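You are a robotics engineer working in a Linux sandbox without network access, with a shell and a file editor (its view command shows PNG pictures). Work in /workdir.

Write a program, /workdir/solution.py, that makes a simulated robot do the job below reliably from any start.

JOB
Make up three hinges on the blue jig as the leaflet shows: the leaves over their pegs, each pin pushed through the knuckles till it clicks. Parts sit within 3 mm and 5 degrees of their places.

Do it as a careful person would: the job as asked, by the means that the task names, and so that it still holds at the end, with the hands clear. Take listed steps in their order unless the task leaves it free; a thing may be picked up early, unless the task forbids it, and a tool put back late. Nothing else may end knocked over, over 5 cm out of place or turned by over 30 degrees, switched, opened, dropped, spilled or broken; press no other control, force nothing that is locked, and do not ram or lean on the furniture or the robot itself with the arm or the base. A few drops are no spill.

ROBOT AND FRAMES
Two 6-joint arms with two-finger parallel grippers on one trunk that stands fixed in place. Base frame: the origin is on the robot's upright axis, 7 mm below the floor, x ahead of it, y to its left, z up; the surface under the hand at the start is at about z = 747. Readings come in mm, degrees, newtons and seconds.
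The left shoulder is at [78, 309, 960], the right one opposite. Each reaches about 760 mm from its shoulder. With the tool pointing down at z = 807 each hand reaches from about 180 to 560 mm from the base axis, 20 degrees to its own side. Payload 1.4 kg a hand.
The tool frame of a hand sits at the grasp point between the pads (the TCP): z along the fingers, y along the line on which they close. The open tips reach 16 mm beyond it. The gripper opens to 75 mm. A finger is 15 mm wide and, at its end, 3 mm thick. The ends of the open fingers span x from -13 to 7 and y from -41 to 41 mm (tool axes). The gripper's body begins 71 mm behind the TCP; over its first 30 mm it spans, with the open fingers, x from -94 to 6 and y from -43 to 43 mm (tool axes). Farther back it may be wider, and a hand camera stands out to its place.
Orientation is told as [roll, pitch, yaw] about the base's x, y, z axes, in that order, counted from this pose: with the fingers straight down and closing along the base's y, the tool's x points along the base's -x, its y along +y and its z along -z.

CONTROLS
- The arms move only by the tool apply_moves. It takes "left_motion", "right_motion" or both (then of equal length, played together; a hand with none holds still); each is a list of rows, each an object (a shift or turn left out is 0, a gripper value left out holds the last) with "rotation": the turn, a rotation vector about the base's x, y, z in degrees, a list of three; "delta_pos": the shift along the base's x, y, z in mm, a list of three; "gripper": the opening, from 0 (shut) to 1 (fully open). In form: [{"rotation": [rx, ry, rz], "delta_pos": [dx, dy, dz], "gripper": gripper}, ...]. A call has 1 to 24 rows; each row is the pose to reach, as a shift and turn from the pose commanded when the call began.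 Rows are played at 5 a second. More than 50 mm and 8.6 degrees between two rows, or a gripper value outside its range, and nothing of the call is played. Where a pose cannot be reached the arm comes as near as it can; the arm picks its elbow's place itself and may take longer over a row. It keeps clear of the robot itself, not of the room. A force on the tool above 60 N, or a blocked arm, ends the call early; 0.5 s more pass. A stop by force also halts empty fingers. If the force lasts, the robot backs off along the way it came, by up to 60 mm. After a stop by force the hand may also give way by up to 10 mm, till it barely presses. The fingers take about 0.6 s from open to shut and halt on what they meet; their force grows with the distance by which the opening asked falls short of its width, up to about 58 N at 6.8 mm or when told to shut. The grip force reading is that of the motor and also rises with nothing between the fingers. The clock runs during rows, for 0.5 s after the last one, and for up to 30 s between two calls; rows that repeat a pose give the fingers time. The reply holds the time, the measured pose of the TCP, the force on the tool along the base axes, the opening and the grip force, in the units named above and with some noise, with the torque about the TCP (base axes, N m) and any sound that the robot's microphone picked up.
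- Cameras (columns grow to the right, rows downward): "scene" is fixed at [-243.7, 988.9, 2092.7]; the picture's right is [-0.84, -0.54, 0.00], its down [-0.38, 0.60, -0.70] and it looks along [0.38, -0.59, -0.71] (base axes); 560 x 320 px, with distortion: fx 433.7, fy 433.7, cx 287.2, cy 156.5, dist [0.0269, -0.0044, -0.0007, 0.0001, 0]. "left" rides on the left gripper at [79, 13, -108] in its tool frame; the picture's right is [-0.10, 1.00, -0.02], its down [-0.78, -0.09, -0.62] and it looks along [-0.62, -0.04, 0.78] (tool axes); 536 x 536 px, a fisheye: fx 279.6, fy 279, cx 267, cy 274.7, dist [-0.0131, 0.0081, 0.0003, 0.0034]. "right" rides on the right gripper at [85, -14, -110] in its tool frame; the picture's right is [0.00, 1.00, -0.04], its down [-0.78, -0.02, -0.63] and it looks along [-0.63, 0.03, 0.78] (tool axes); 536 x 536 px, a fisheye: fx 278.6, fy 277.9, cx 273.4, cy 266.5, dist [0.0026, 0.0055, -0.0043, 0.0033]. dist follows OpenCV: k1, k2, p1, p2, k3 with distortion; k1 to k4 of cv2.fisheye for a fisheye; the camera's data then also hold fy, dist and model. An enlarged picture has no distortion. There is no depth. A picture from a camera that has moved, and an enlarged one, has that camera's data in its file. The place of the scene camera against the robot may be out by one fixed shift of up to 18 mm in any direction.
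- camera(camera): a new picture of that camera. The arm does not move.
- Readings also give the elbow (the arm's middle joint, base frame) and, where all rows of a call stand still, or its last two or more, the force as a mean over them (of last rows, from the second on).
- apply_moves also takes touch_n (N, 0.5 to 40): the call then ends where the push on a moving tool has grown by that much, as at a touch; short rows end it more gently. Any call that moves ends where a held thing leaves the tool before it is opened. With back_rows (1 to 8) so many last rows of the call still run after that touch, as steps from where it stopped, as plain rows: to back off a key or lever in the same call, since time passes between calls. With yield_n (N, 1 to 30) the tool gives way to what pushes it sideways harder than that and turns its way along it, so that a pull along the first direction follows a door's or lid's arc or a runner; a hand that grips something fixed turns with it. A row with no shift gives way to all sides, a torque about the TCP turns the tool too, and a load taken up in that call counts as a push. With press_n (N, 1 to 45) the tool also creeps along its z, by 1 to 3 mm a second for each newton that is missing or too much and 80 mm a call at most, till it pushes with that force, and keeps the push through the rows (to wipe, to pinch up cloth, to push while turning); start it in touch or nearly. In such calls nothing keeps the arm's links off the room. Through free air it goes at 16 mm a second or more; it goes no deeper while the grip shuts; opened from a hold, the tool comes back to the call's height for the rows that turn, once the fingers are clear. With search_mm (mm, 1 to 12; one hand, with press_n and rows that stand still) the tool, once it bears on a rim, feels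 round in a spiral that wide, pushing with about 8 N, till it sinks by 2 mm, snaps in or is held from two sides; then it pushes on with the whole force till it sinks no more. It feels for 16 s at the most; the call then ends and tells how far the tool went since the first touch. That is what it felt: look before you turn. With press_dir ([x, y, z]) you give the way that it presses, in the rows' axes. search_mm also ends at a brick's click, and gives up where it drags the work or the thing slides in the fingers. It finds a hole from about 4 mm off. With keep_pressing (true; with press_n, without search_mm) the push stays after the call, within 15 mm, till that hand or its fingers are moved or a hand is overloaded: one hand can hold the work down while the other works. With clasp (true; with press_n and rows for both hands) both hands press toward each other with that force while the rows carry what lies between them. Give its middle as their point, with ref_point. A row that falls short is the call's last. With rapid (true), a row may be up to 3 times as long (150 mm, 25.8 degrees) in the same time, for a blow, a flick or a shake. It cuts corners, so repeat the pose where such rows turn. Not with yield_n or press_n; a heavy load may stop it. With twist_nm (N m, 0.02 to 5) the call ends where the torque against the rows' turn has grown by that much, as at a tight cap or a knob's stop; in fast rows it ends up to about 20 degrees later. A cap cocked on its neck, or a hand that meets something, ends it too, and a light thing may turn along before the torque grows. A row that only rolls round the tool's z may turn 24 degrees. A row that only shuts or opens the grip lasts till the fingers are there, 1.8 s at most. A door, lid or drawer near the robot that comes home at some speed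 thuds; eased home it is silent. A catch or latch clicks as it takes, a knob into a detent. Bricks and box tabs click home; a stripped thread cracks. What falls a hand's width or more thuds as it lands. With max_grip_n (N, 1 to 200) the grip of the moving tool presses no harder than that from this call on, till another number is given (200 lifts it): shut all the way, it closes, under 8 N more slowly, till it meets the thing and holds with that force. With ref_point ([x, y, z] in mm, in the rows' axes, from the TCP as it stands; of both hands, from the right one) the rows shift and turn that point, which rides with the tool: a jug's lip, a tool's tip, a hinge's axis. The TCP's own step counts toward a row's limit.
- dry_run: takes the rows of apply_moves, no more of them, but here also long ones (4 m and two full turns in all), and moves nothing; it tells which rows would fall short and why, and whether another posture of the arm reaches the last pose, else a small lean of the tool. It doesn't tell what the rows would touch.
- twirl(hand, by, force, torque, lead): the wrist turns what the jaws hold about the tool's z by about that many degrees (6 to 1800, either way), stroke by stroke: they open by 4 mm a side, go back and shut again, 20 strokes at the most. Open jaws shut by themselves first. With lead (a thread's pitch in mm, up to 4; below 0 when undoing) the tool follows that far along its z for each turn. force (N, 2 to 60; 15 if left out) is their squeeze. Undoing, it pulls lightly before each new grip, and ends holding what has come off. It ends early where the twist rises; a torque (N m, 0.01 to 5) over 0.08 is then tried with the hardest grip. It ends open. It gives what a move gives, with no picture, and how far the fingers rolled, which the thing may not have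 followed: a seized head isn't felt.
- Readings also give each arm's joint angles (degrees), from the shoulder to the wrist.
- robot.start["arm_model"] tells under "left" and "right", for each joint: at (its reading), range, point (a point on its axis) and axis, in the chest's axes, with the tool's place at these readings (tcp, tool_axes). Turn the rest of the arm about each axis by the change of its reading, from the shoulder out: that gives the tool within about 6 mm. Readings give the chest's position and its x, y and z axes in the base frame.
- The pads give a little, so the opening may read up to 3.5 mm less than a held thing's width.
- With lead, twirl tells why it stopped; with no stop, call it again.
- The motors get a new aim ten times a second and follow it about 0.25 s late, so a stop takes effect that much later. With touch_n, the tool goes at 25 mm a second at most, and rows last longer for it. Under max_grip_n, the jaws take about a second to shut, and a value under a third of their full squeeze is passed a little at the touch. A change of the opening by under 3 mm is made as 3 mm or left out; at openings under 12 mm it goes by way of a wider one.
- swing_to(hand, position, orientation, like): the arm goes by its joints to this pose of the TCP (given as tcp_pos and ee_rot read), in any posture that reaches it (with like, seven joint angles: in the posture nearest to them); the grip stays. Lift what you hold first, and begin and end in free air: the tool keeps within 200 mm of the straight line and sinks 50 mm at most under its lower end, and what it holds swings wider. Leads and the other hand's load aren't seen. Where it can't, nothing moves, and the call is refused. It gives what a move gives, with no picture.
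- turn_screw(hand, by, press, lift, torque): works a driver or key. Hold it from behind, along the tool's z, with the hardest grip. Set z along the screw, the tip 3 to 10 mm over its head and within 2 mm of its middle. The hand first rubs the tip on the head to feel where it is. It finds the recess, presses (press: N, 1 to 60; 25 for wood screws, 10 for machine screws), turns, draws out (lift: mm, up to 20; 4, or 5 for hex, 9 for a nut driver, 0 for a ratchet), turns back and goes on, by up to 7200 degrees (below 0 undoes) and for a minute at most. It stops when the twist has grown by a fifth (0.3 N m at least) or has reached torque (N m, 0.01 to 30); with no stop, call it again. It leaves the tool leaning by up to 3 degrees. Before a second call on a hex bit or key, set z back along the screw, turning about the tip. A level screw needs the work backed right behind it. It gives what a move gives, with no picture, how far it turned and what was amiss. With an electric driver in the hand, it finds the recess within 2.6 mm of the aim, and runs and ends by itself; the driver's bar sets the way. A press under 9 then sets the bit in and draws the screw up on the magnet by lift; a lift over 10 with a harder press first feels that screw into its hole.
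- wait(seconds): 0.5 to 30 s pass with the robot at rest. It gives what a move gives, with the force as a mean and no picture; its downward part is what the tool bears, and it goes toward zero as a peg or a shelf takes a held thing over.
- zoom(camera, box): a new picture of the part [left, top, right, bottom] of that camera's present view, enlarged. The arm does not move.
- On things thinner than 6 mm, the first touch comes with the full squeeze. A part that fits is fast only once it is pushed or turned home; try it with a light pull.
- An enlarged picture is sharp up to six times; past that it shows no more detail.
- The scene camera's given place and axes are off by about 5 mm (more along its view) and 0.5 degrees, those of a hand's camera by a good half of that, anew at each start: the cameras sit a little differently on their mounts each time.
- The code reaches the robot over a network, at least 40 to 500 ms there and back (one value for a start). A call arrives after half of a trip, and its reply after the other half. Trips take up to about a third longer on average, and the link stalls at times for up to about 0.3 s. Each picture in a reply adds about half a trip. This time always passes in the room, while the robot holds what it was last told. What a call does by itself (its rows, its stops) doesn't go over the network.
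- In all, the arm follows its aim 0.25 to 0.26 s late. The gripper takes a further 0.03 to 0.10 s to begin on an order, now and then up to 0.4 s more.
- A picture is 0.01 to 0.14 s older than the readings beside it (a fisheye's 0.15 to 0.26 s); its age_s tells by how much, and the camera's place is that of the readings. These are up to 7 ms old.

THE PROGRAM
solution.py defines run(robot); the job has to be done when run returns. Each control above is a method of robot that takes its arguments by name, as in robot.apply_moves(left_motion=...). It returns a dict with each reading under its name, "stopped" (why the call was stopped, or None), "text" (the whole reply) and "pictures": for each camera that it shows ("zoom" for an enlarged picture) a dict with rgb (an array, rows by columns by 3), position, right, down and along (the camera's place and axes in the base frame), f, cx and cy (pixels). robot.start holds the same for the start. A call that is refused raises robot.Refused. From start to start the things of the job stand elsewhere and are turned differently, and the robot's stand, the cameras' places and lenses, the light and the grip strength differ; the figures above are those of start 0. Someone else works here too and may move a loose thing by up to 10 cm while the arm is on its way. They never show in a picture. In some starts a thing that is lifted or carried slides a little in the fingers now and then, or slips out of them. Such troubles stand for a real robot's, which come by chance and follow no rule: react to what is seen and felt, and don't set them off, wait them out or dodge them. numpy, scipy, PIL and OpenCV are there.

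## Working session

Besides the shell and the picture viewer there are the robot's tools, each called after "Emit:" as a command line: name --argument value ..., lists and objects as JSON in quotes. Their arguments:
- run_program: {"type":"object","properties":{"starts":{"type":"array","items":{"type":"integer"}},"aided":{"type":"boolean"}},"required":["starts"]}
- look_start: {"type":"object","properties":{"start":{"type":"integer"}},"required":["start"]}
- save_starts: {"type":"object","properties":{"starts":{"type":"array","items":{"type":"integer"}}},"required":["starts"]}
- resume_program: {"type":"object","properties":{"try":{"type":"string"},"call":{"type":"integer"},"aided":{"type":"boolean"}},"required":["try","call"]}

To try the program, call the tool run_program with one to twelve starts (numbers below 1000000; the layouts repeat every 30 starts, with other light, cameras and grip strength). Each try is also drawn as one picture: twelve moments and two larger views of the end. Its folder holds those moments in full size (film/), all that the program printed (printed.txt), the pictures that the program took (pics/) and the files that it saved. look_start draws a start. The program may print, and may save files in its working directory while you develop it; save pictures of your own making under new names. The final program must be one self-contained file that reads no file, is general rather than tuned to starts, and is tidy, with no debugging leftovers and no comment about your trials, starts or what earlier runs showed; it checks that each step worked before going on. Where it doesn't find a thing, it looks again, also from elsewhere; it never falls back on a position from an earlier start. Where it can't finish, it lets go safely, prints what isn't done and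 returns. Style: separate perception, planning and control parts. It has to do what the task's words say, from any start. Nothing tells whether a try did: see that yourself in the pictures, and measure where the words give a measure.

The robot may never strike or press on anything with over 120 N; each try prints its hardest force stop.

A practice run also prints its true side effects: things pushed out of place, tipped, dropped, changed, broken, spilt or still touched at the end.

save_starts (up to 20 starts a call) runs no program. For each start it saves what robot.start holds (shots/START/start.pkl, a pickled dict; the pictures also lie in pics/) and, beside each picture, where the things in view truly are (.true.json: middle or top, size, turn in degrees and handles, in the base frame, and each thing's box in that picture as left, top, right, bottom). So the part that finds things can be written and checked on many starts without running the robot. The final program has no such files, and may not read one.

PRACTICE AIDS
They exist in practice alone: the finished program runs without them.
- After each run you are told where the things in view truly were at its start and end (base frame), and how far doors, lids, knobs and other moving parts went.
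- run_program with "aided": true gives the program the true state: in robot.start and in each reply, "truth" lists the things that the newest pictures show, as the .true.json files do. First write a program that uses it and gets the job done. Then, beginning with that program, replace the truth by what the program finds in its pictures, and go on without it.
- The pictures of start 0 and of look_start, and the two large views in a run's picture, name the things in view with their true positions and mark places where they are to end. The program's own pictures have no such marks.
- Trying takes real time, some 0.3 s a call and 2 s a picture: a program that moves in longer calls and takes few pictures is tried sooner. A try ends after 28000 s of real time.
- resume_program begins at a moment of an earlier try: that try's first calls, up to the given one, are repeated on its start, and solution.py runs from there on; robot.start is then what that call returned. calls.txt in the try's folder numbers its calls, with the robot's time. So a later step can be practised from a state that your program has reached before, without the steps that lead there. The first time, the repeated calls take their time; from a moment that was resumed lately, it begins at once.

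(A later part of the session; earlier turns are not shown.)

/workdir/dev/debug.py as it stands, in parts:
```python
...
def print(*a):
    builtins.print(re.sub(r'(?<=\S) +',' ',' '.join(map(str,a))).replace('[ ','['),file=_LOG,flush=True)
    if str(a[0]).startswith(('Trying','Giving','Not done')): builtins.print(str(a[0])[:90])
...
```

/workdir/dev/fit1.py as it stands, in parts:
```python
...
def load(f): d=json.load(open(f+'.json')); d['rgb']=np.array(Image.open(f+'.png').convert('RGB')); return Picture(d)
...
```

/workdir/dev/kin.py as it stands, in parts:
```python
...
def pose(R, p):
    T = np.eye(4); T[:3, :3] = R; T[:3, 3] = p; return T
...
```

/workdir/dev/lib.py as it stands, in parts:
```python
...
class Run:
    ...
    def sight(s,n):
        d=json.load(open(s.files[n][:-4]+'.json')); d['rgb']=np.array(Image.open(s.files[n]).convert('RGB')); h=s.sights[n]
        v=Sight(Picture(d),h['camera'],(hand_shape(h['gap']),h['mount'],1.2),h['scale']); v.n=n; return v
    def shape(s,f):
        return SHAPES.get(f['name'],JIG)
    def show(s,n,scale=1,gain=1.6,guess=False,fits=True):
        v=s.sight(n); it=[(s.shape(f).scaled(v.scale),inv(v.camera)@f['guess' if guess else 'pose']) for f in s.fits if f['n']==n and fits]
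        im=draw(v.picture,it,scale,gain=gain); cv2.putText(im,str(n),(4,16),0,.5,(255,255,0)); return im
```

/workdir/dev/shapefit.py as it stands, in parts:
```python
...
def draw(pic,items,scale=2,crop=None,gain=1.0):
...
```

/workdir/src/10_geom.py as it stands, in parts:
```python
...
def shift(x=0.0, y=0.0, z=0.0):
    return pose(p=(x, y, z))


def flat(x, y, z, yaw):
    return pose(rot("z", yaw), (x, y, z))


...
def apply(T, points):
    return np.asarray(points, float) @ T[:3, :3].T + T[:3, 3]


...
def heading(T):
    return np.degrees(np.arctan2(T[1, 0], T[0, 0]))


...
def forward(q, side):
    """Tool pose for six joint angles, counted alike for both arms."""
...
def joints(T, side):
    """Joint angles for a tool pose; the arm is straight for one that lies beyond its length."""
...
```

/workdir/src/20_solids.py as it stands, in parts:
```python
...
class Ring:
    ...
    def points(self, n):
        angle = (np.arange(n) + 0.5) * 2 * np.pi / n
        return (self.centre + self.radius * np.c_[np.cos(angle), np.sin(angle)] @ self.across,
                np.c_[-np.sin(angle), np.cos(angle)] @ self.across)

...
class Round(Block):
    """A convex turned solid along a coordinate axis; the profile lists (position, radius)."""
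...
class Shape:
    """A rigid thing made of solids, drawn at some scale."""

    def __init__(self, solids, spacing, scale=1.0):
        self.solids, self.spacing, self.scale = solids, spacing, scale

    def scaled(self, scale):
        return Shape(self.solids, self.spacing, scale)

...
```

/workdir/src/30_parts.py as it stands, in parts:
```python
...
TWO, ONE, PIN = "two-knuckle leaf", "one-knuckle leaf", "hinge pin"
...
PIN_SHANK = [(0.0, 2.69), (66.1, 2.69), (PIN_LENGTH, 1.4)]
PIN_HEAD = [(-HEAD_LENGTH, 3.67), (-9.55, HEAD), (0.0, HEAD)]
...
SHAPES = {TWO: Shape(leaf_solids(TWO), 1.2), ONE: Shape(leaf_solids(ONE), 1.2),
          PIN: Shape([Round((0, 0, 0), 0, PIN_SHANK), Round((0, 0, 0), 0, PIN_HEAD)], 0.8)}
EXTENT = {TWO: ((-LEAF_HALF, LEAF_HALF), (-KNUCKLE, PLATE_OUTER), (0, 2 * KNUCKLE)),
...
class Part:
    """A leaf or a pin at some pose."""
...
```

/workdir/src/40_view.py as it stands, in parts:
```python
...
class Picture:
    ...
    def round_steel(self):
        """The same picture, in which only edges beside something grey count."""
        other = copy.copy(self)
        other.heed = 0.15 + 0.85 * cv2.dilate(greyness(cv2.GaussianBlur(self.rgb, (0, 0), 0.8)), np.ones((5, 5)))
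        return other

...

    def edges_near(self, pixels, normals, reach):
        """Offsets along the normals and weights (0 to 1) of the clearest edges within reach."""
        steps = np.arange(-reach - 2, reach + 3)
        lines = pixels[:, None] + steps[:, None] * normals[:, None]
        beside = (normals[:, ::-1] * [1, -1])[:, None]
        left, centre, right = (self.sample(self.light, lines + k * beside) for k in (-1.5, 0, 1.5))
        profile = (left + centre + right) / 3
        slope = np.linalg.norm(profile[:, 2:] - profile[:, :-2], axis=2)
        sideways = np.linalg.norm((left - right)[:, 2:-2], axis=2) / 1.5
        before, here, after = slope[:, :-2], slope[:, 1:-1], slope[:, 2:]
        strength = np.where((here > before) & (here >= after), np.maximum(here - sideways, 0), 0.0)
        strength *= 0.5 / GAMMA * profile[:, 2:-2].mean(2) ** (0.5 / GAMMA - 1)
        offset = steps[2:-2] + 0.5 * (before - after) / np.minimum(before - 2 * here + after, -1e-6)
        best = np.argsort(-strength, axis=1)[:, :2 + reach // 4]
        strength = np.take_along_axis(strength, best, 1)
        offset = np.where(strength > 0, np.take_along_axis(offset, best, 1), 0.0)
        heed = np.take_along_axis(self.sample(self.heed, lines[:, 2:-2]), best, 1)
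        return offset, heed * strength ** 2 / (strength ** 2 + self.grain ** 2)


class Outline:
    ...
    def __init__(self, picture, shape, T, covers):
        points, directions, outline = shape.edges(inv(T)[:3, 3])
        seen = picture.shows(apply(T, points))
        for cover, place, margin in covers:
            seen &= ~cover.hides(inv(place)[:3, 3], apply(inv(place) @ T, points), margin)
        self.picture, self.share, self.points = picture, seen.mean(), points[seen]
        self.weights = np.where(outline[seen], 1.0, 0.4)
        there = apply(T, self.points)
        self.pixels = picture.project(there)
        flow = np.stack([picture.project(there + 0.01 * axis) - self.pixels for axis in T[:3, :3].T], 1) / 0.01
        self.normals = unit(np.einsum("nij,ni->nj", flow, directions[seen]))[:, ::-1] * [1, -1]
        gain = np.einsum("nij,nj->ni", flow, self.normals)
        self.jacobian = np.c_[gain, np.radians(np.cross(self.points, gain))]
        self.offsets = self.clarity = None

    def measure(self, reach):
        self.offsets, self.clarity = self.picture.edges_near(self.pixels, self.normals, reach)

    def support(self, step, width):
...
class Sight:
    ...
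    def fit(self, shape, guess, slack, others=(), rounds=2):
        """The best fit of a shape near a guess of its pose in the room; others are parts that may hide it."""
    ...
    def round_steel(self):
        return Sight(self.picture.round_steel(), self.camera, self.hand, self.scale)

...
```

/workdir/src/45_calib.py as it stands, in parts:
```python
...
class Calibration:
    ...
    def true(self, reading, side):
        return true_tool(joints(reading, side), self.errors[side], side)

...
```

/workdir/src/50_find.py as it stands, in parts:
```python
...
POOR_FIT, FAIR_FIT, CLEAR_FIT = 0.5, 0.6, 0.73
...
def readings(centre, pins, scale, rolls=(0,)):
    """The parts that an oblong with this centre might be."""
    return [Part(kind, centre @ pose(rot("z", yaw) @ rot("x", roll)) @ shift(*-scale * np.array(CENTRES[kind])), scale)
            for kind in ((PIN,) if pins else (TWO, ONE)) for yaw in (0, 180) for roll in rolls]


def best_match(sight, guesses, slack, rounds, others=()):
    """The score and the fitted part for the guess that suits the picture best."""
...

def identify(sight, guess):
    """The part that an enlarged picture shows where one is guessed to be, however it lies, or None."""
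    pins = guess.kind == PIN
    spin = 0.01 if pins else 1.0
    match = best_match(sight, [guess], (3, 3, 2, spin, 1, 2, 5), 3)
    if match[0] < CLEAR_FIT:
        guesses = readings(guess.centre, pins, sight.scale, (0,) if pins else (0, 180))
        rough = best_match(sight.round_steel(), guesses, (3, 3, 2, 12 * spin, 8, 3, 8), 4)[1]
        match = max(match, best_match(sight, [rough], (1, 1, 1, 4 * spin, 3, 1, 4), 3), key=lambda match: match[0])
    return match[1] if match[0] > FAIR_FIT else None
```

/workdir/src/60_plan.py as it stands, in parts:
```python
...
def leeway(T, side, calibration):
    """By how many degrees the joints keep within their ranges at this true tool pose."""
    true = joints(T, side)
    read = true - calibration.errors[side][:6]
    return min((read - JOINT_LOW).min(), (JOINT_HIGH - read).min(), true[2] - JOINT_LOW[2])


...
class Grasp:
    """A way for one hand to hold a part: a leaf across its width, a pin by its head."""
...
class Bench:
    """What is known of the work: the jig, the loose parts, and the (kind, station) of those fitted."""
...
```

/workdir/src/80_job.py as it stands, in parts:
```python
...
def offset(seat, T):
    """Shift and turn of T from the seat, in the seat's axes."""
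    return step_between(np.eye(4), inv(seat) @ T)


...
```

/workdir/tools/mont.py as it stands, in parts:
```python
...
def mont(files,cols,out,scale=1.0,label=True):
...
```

```bash
cd /workdir && python3 - <<'E'
import re
p='src/30_parts.py'; s=open(p).read()
s=s.replace('''          PIN: Shape([Round((0, 0, 0), 0, PIN_SHANK), Round((0, 0, 0), 0, PIN_HEAD)], 0.8)}''','''          # the head counts threefold: it is what tells a pin from any other bright strip
          PIN: Shape([Round((0, 0, 0), 0, PIN_SHANK)] + 3 * [Round((0, 0, 0), 0, PIN_HEAD)], 1.0)}''')
open(p,'w').write(s)
p='src/50_find.py'; s=open(p).read()
i=s.index('def identify')
s=s[:i]+'''def levelled(sight, part, height):
    """The part as it would lie level at this height, on the same line of sight."""
    eye = sight.camera[:3, 3]
    middle = eye + (part.middle - eye) * (height - eye[2]) / (part.middle[2] - eye[2])
    return Part(part.kind, flat(*middle, heading(part.pose)) @ inv(part.centre) @ part.pose, part.scale)


def identify(sight, guess, pads):
    """The part that an enlarged picture shows where one is guessed to be, however it lies, or None.

    pads is the height of the jig's pads: things lie a little below it, or on the jig a little above.
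    """
    pins = guess.kind == PIN
    spin = 0.01 if pins else 1.0
    match = best_match(sight, [guess], (3, 3, 2, spin, 1, 2, 4), 3)
    if match[0] < CLEAR_FIT:
        if pins:
            guesses = [levelled(sight, guess, pads + height) for height in (-19, -12, -6, 3, 12)]
            rough = best_match(sight, guesses, (4, 2, 1, spin, 2, 2, 2), 2)[1]
        else:
            guesses = readings(guess.centre, pins, sight.scale, (0, 180))
            rough = best_match(sight.round_steel(), guesses, (3, 3, 2, 12, 8, 3, 8), 4)[1]
        match = max(match, best_match(sight, [rough], (1, 1, 1, 4 * spin, 3, 1, 4), 3), key=lambda match: match[0])
    return match[1] if match[0] > FAIR_FIT and abs(match[1].middle[2] - pads) < 32 else None


'''
open(p,'w').write(s)
E
cat > dev/pintest.py <<'E'
exec(open('/workdir/dev/lib.py').read())
from multiprocessing import Pool
R={}
def one(o):
    name,n,g,c,J=o; r=R.setdefault(name,None) or Run(name); R[name]=r; v=r.sight(n); g=Part(PIN,g,v.scale)
    p=identify(v,g,J[2,3])
    kind='false' if c is None else 'onjig' if c[2]-J[2,3]>-3 else 'real'
    return kind,('none' if p is None else 'ok' if c is not None and abs(p.middle[2]-c[2])<(5 if name>'013' else 9) else 'wrong'),f'{name[2]}.{name[9:]}:{n}'
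if __name__=='__main__':
    res=Pool(2).map(one,pickle.load(open('/tmp/pinset.pkl','rb')),8)
    for k in ('real','onjig','false'):
        for w in ('ok','wrong','none'):
            L=[t for a,b,t in res if (a,b)==(k,w)]; print(k,w,len(L),*(L if len(L)<25 else []))
E
time python3 dev/pintest.py
```

```text
real ok 64
real wrong 4 3.0:47 3.8:45 3.9:46 3.9:47
real none 19 3.0:295 3.10:49 3.10:55 3.4:47 3.4:49 3.4:230 3.4:235 3.4:242 3.4:252 3.4:499 3.4:506 3.4:544 3.7:46 3.7:233 3.8:44 3.9:45 3.9:64 3.9:298 3.9:381
onjig ok 51
onjig wrong 1 3.10:654
onjig none 59
false ok 0
false wrong 8 3.10:641 3.10:849 3.10:866 3.10:868 3.10:1067 3.10:1090 3.10:1129 3.4:806
false none 114
real	1m30.802s
user	2m50.404s
sys	0m7.514s
```

```bash
cd /workdir && cat > /tmp/a.py <<'E'
exec(open('/workdir/dev/lib.py').read())
ims=[]
for s,n in ((0,47),(8,45),(9,46),(9,47),(10,55),(4,47),(4,499),(4,506),(7,46),(7,233),(8,44),(9,64)):
    r=Run(f'013_start{s}'); ims.append(r.show(n,0.6,1.0,guess=True,fits=False))
mont(ims,6,'/tmp/m.png')
E
python3 /tmp/a.py
```

```text
(no output)
```

View /tmp/m.png

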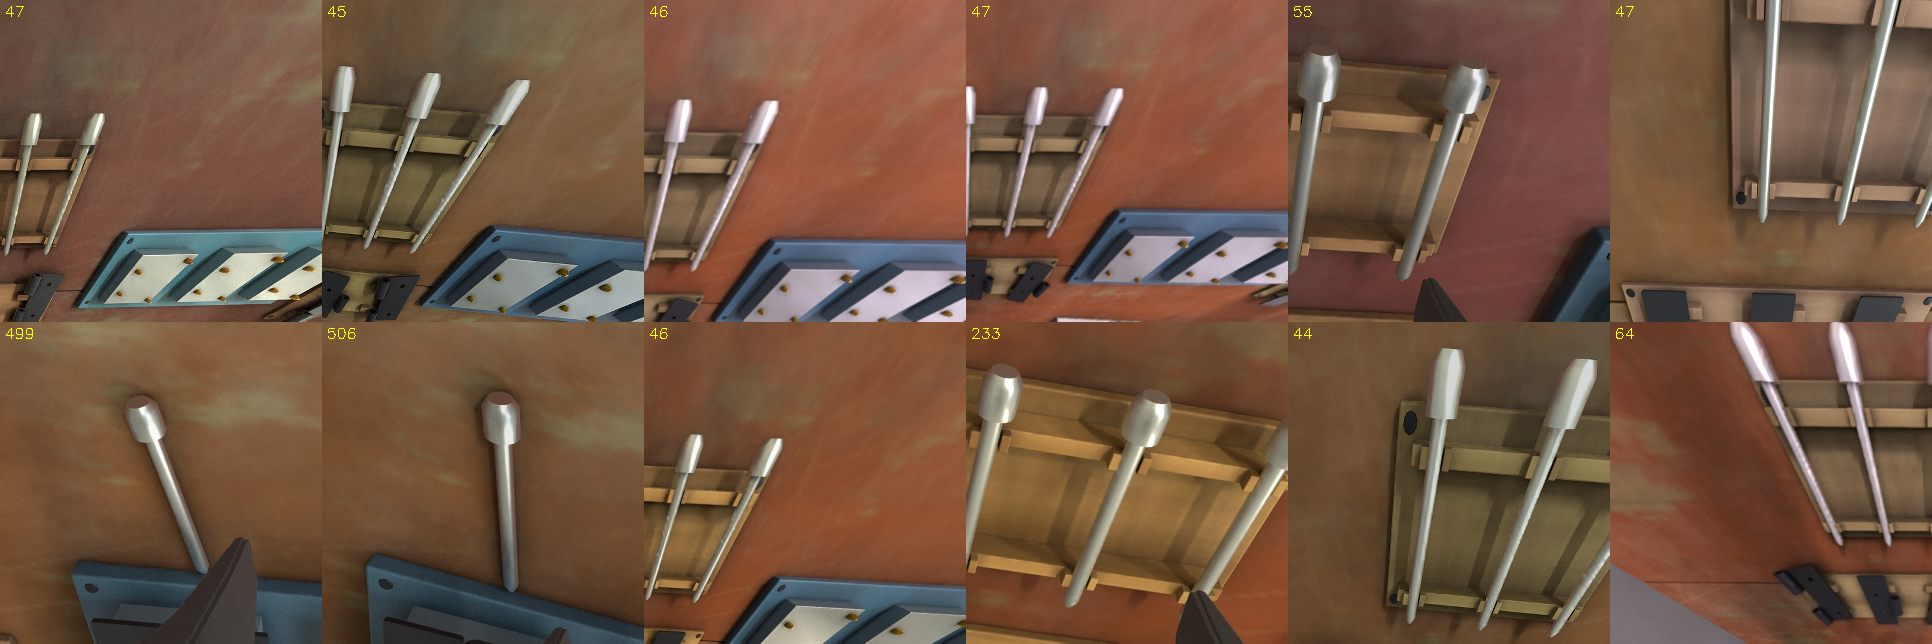

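```bash
cd /workdir && python3 - <<'E'
p='src/40_view.py'; s=open(p).read()
s=s.replace('''    def edges_near(self, pixels, normals, reach):
        """Offsets along the normals and weights (0 to 1) of the clearest edges within reach."""
        steps = np.arange(-reach - 2, reach + 3)
''','''    def edges_near(self, pixels, normals, reach, glossy):
        """Offsets along the normals and weights (0 to 1) of the clearest edges within reach.

        On glossy things only sharp edges count, not the soft flanks of a highlight.
        """
        reach += 2 * glossy
        steps = np.arange(-reach - 2, reach + 3)
''')
s=s.replace('''        sideways = np''','''        if glossy:
            slope = slope - 0.9 * cv2.blur(slope, (9, 1))
        sideways = np''')
s=s.replace("np.maximum(here - sideways, 0)","np.maximum((1 + glossy) * here - sideways, 0)")
s=s.replace("self.picture, self.share, self.points = picture, seen.mean(), points[seen]","self.picture, self.glossy, self.share, self.points = picture, shape.glossy, seen.mean(), points[seen]")
s=s.replace("self.normals, reach)\n","self.normals, reach, self.glossy)\n")
open(p,'w').write(s)
p='src/20_solids.py'; s=open(p).read()
s=s.replace('''spacing, scale=1.0):
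        self.solids, self.spacing, self.scale = solids, spacing, scale''','''spacing, glossy=False, scale=1.0):
        self.solids, self.spacing, self.glossy, self.scale = solids, spacing, glossy, scale''').replace("Shape(self.solids, self.spacing, scale)","Shape(self.solids, self.spacing, self.glossy, scale)")
open(p,'w').write(s)
p='src/30_parts.py'; s=open(p).read()
s=s.replace("PIN_HEAD)], 1.0)}","PIN_HEAD)], 1.0, glossy=True)}")
open(p,'w').write(s)
E
python3 dev/pintest.py
cat > /tmp/b.py <<'E'
exec(open('/workdir/dev/lib.py').read())
for s in (0,4,7,8,9,10):
    r=Run(f'013_start{s}'); out=[]
    for n,h in r.sights.items():
        fs=[f for f in r.fits if f['n']==n and f['name']==PIN]
        if fs and h['gap']<13:
            v=r.sight(n); row=[]
            for g in (False,True):
                SHAPES[PIN].glossy=g; f=v.fit(SHAPES[PIN],fs[0]['guess'],CLOSE_SLACK[PIN],rounds=3); row+=[f.score,*apply(inv(fs[0]['pose'])@f.pose,(72,0,0))-(72,0,0)]
            out.append([fs[0]['score']]+row)
    out=np.array(out); print(s,len(out),'min',out[:,[0,1,5]].min(0).round(2),'mean',out.mean(0).round(2),'sd',out.std(0)[[2,3,4,6,7,8]].round(2))
E
python3 /tmp/b.py
```

```text
real ok 65
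real wrong 3 3.0:47 3.9:47 3.9:64
real none 19 3.0:295 3.10:47 3.10:49 3.10:55 3.4:47 3.4:49 3.4:230 3.4:235 3.4:242 3.4:252 3.4:344 3.4:506 3.4:544 3.7:46 3.7:233 3.8:44 3.9:45 3.9:298 3.9:381
onjig ok 46
onjig wrong 1 3.10:654
onjig none 64
false ok 0
false wrong 4 3.10:849 3.10:1090 3.10:1129 3.4:806
false none 118
0 7 min [0.77 0.72 0.76] mean [ 0.8   0.77  0.03 -0.01 -0.02  0.8   0.16  0.03 -0.  ] sd [0.07 0.01 0.09 0.08 0.02 0.06]
4 15 min [0.67 0.68 0.71] mean [ 0.86  0.89 -0.08  0.03  0.    0.9  -0.07  0.06  0.04] sd [0.28 0.12 0.22 0.28 0.1  0.2 ]
7 6 min [0.81 0.79 0.78] mean [ 0.85  0.86  0.01  0.01 -0.04  0.87  0.12  0.04 -0.03] sd [0.04 0.02 0.11 0.18 0.03 0.09]
8 8 min [0.78 0.79 0.8 ] mean [ 0.86  0.83 -0.07 -0.    0.    0.85 -0.03  0.01  0.01] sd [0.09 0.02 0.13 0.07 0.04 0.12]
9 16 min [0.53 0.62 0.65] mean [ 0.63  0.69  0.25 -0.02 -0.13  0.71  0.22 -0.03 -0.13] sd [0.93 0.06 0.39 0.98 0.15 0.4 ]
10 9 min [0.63 0.77 0.76] mean [ 0.84  0.86  0.15 -0.39  0.69  0.88  0.21 -0.09  1.  ] sd [0.23 0.98 0.94 0.32 0.16 1.39]
```

```bash
cd /workdir && cat > /tmp/a.py <<'E'
exec(open('/workdir/dev/lib.py').read())
ims=[]
for s,n in ((10,55),(4,506),(7,233),(4,344)):
    r=Run(f'013_start{s}'); v=r.sight(n); f=[f for f in r.fits if f['n']==n][0]; g=Part(PIN,f['guess'],v.scale); pads=r.sights[n]['jig'][2,3]
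    ms=[best_match(v,[Part(PIN,levelled(v,g,pads+h).pose@shift(x),v.scale)],(4,2,1,0.01,2,2,2),2) for h in (-19,-12,-6) for x in (-12,-6,0,6,12)]
    print([round(m[0]*100) for m in ms]); sc,p=max(ms,key=lambda m:m[0]); print(offset(g.pose,p.pose).round(1),p.middle[2]-pads)
    ims.append(draw(v.picture,[(SHAPES[PIN].scaled(v.scale),inv(v.camera)@T) for T in (g.pose,)],0.8,gain=1))
mont(ims,4,'/tmp/m.png')
E
python3 /tmp/a.py
```

```text
[34, 51, 51, 41, 28, 35, 59, 59, 60, 28, 34, 59, 59, 59, 12]
[-6.  -2.9  8.   0.  -0.1 -0.5] -7.977401542394659
[38, 40, 28, 37, 34, 38, 41, 39, 34, 33, 38, 37, 37, 33, 32]
[ 2.  -1.5  2.3  0.  -1.6  0.2] -11.327540015437194
[32, 34, 34, 31, 31, 34, 32, 32, 27, 26, 31, 31, 31, 24, 26]
[-16.7   0.5   1.4   0.    1.6  -0.5] -10.437271664285731
[24, 24, 29, 43, 44, 31, 33, 30, 80, 80, 30, 31, 34, 80, 80]
[-8.9  2.3 23.1 -0.  -0.5 -0. ] -6.655106546590787
```

View /tmp/m.png

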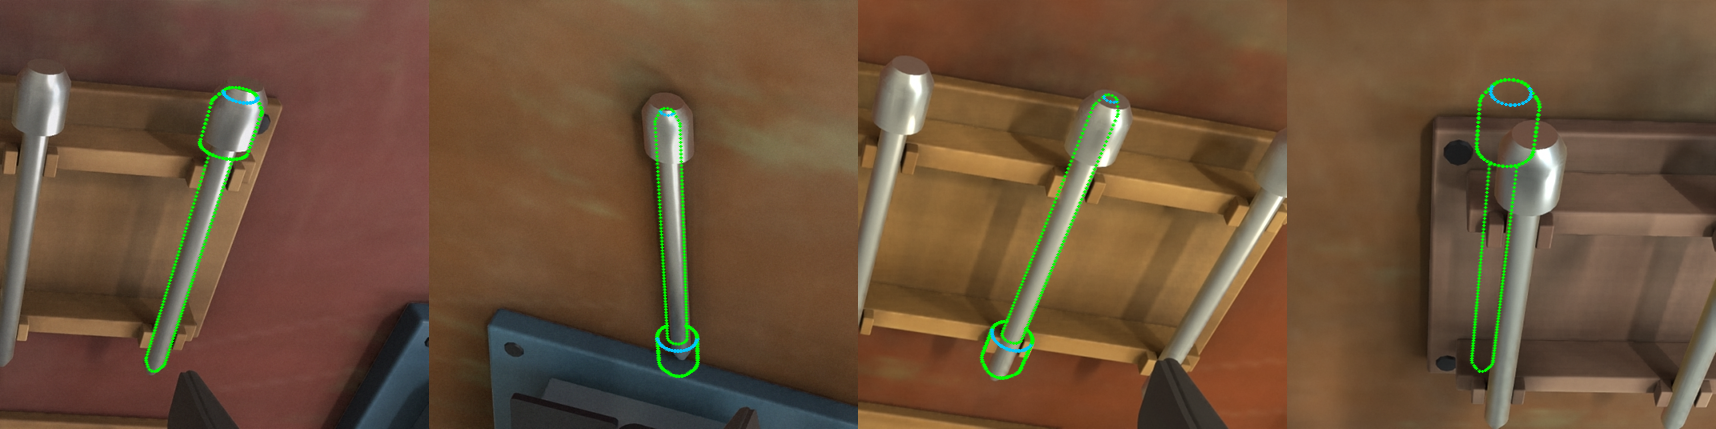

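```bash
cd /workdir && python3 - <<'E'
p='src/50_find.py'; s=open(p).read()
s=s.replace('''            guesses = [levelled(sight, guess, pads + height) for height in (-19, -12, -6, 3, 12)]
            rough = best_match(sight, guesses, (4, 2, 1, spin, 2, 2, 2), 2)[1]
        else:
            guesses = readings(guess.centre, pins, sight.scale, (0, 180))
''','''            guesses = [part for height in (-19, -12, -6, 5) for x in (-5, 5)
                       for part in readings(levelled(sight, guess.centre, pads + height) @ shift(x), pins, sight.scale)]
            rough = best_match(sight, guesses, (4, 2, 1, spin, 2, 2, 2), 2)[1]
        else:
            guesses = readings(guess.centre, pins, sight.scale, (0, 180))
''')
i=s.index('def levelled'); j=s.index('def identify')
s=s[:i]+'''def levelled(sight, T, height):
    """The pose T laid level at this height, on the same line of sight."""
    eye = sight.camera[:3, 3]
    return flat(*eye + (T[:3, 3] - eye) * (height - eye[2]) / (T[2, 3] - eye[2]), heading(T))


'''+s[j:]
s=s.replace("match[0] > FAIR_FIT and","match[0] > (FAIR_FIT + POOR_FIT) / 2 and")
open(p,'w').write(s)
E
time python3 dev/pintest.py; cat dev/plan1.py | head -20; ls shots
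```

```text
real ok 77
real wrong 2 3.4:49 3.9:47
real none 8 3.0:295 3.10:49 3.4:47 3.7:46 3.8:44 3.9:64 3.9:298 3.9:381
onjig ok 69
onjig wrong 4 3.10:654 3.10:838 3.10:902 3.10:947
onjig none 38
false ok 0
false wrong 13 3.10:641 3.10:814 3.10:846 3.10:849 3.10:866 3.10:868 3.10:954 3.10:991 3.10:1067 3.10:1090 3.10:1129 3.10:1151 3.4:806
false none 109
exec(open('/workdir/dev/lib.py').read())
import json
for s in range(20):
    th={}
    for f in glob.glob(f'shots/{s}/pics/*.true.json')+glob.glob(f'shots/{s}/*.true.json'):
        d=json.load(open(f)); th.update({tuple(t['centre']):t for t in (d['things'] if isinstance(d,dict) else d) if 'centre' in t})
    th=[t for t in th.values() if t['name'] in SHAPES]; pins=sorted([t for t in th if t['name']==PIN],key=lambda t:t['centre'][1])
    if len(pins)<3: print(s,'pins',len(pins)); continue
    c=Calibration(); c.scale=sc=pins[1]['size'][2]/81; c.jig=flat(*pins[1]['centre'],pins[1]['yaw']+90)@shift(63.7*sc,261.5*sc,5.5*sc); line=f'{s} {c.jig[:2,3].round()} {heading(c.jig):.0f}'; t0=time.time()
    spots=free_spots(c.jig,sc,[np.array(t['centre']) for t in th])
    for kind in SHAPES:
        R=Routes(kind,spots,c); P=[flat(*t['centre'],t['yaw']+90)@shift(*(-sc*np.mean(EXTENT[kind],1))) for t in th if t['name']==kind]
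        G=[c.jig@shift(0,y*sc,0)@(shift(-35*sc,0,5.5*sc) if kind==PIN else np.eye(4)) for y in STATION_Y]
        L=[[R.first_leg(p,g) for g in G] for p in P]
        pm=min(itertools.permutations(range(3),len(P)),key=lambda pm:sum(min(99,L[i][j][0]) for i,j in enumerate(pm)))
        line+=' |'+' '.join(f"{L[i][j][0]:.1f}{L[i][j][1].side[0]}{L[i][j][1].pitch}{'*' if L[i][j][2] is not None else ''}" for i,j in enumerate(pm))
    print(line,len(spots),round(time.time()-t0,1))
0
1
10
11
12
13
14
15
16
17
18
19
2
3
4
5
6
7
8
9
real	3m45.386s
user	6m50.274s
sys	0m14.910s
```

```bash
cd /workdir && cat > dev/layouts.py <<'E'
import json
def layout(s):
    th={}
    for f in glob.glob(f'/workdir/shots/{s}/pics/*.true.json')+glob.glob(f'/workdir/shots/{s}/*.true.json'):
        d=json.load(open(f)); th.update({tuple(t['centre']):t for t in (d['things'] if isinstance(d,dict) else d) if 'centre' in t})
    th=[t for t in th.values() if t['name'] in SHAPES]; pins=sorted([t for t in th if t['name']==PIN],key=lambda t:t['centre'][1])
    if len(pins)<3: return None
    b=Bench(); c=b.calibration; c.scale=sc=pins[1]['size'][2]/81; c.jig=flat(*pins[1]['centre'],pins[1]['yaw']+90)@shift(63.7*sc,261.5*sc,5.5*sc)
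    b.loose=[Part(t['name'],flat(*t['centre'],t['yaw']+90)@shift(*(-sc*np.mean(EXTENT[t['name']],1))),sc) for t in th]; b.racks=[p.middle for p in b.loose]
    return b
E
cat > dev/strong.py <<'E'
exec(open('/workdir/dev/lib.py').read()); exec(open('/workdir/dev/layouts.py').read())
def cap(T,side,P,d):
    q=joints(T,side); pt=apply(inv(T),P); lev=np.array([(apply(forward(q+st,side),pt)-P)/np.radians(.1) for st in .1*np.eye(6)])
    g=np.degrees(lev@d/1000/STIFFNESS); F=27/np.abs(g).max()
    return F,q
for s in range(20):
    b=layout(s)
    if not b: continue
    c=b.calibration; line=f'{s} {c.jig[:2,3].round()} {heading(c.jig):.0f}'
    for st in STATION_Y:
        seat=b.seat(PIN,st); res=[]
        for side,pitch,roll in itertools.product(SIDES,range(15,56,5),(-40,-30,-15,0,15,30,40)):
            G=pose(rot('x',roll))@Grasp(PIN,side,0,pitch,c.scale).tool
            if min(leeway(seat@shift(x,0,z)@G,side,c) for x,z in((-40,0),(0,0),(-40,30)))<0: continue
            F=min(cap(seat@shift(x)@G,side,apply(seat,(x-5,0,0)),seat[:3,:3]@(1,0,-.15))[0] for x in (-35,0)); res.append((F,side[0],pitch,roll))
        line+=' |'
        for f in (lambda r:r[2]<=20 and r[3]==0,lambda r:r[2]<=50 and r[3]==0,lambda r:r[2]<=50):
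            m=max(filter(f,res),default=(0,'-',0,0)); line+=' %.0f%s%d/%d'%m
    print(line)
E
python3 dev/strong.py
```

```text
0 [497. -46.] 1 | 26r20/0 40r50/0 45r50/-40 | 27l20/0 42l50/0 46l50/40 | 21r20/0 46l50/0 46l50/0
1 [550. -28.] 12 | 26l20/0 41l50/0 46l50/40 | 30l20/0 46l50/0 48l50/15 | 19r20/0 28r50/0 40l50/-15
2 [475. -69.] -9 | 31r20/0 44r50/0 46r50/-15 | 26r20/0 43r50/0 48r50/-40 | 23r20/0 42l50/0 44l50/-15
3 [478. 129.] 11 | 21l20/0 42r50/0 45r50/15 | 24r20/0 39l50/0 45l50/40 | 28l20/0 47l50/0 49l50/30
4 [505. -76.] -11 | 30r20/0 45r50/0 48r50/-30 | 26r20/0 42r50/0 47r50/-40 | 23r20/0 38l50/0 42l50/-30
5 [459. 180.] 14 | 20l20/0 22l30/0 45r50/15 | 24l20/0 38r50/0 45l50/40 | 28l20/0 46l50/0 48l50/15
6 [505.  18.] 3 | 22l20/0 42r50/0 45r50/15 | 25l20/0 39l50/0 44l50/40 | 29l20/0 46l50/0 46l50/0
7 [ 506. -129.] -4 | 25r20/0 39r50/0 44r50/-40 | 22r20/0 41l50/0 44l50/-15 | 20r20/0 26r45/0 43l50/-15
8 [536.  85.] 12 | 22l20/0 37r50/0 43r50/30 | 25l20/0 40l50/0 45l50/40 | 30l20/0 47l50/0 47l50/15
9 [528. -26.] 12 | 27l20/0 43l50/0 48l50/40 | 31l20/0 44l50/0 46l50/15 | 19r20/0 28r50/0 39l50/-15
10 [545. -34.] 10 | 25l20/0 40l50/0 45l50/40 | 29l20/0 47l50/0 47l50/0 | 20r20/0 28r50/0 40l50/-15
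11 [488. 112.] 14 | 22l20/0 39r50/0 42r50/30 | 26l20/0 43l50/0 48l50/40 | 31l20/0 44l50/0 46l50/15
12 [491.  -8.] 2 | 27r20/0 43r50/0 45r50/15 | 26l20/0 41l50/0 46l50/40 | 21r20/0 47l50/0 47l50/15
13 [513. -19.] 4 | 25r20/0 39r50/0 44r50/-40 | 26l20/0 42l50/0 46l50/40 | 20r20/0 46l50/0 46l50/0
14 [ 457. -184.] -13 | 27r20/0 45r50/0 49r50/-40 | 23r20/0 39l50/0 44r50/-40 | 20r20/0 22r30/0 45l50/-15
15 [488.  67.] 14 | 24l20/0 39l50/0 46l50/40 | 29l20/0 46l50/0 48l50/15 | 31l20/0 42l50/0 43l50/15
16 [515. -30.] -7 | 21l20/0 46r50/0 47r50/-15 | 26r20/0 41r50/0 46r50/-40 | 23r20/0 39l50/0 42l50/-30
17 [510. -25.] 15 | 29l20/0 45l50/0 46l50/15 | 31l20/0 41l50/0 42l50/15 | 19r20/0 28r50/0 38l50/-15
18 [476.   5.] 7 | 26r20/0 40r50/0 45l50/40 | 28l20/0 47l50/0 49l50/30 | 32l20/0 43l50/0 44l50/15
19 [533.  29.] 9 | 23l20/0 36r50/0 44r50/30 | 26l20/0 42l50/0 46l50/40 | 20r20/0 46l50/0 48l50/15
```

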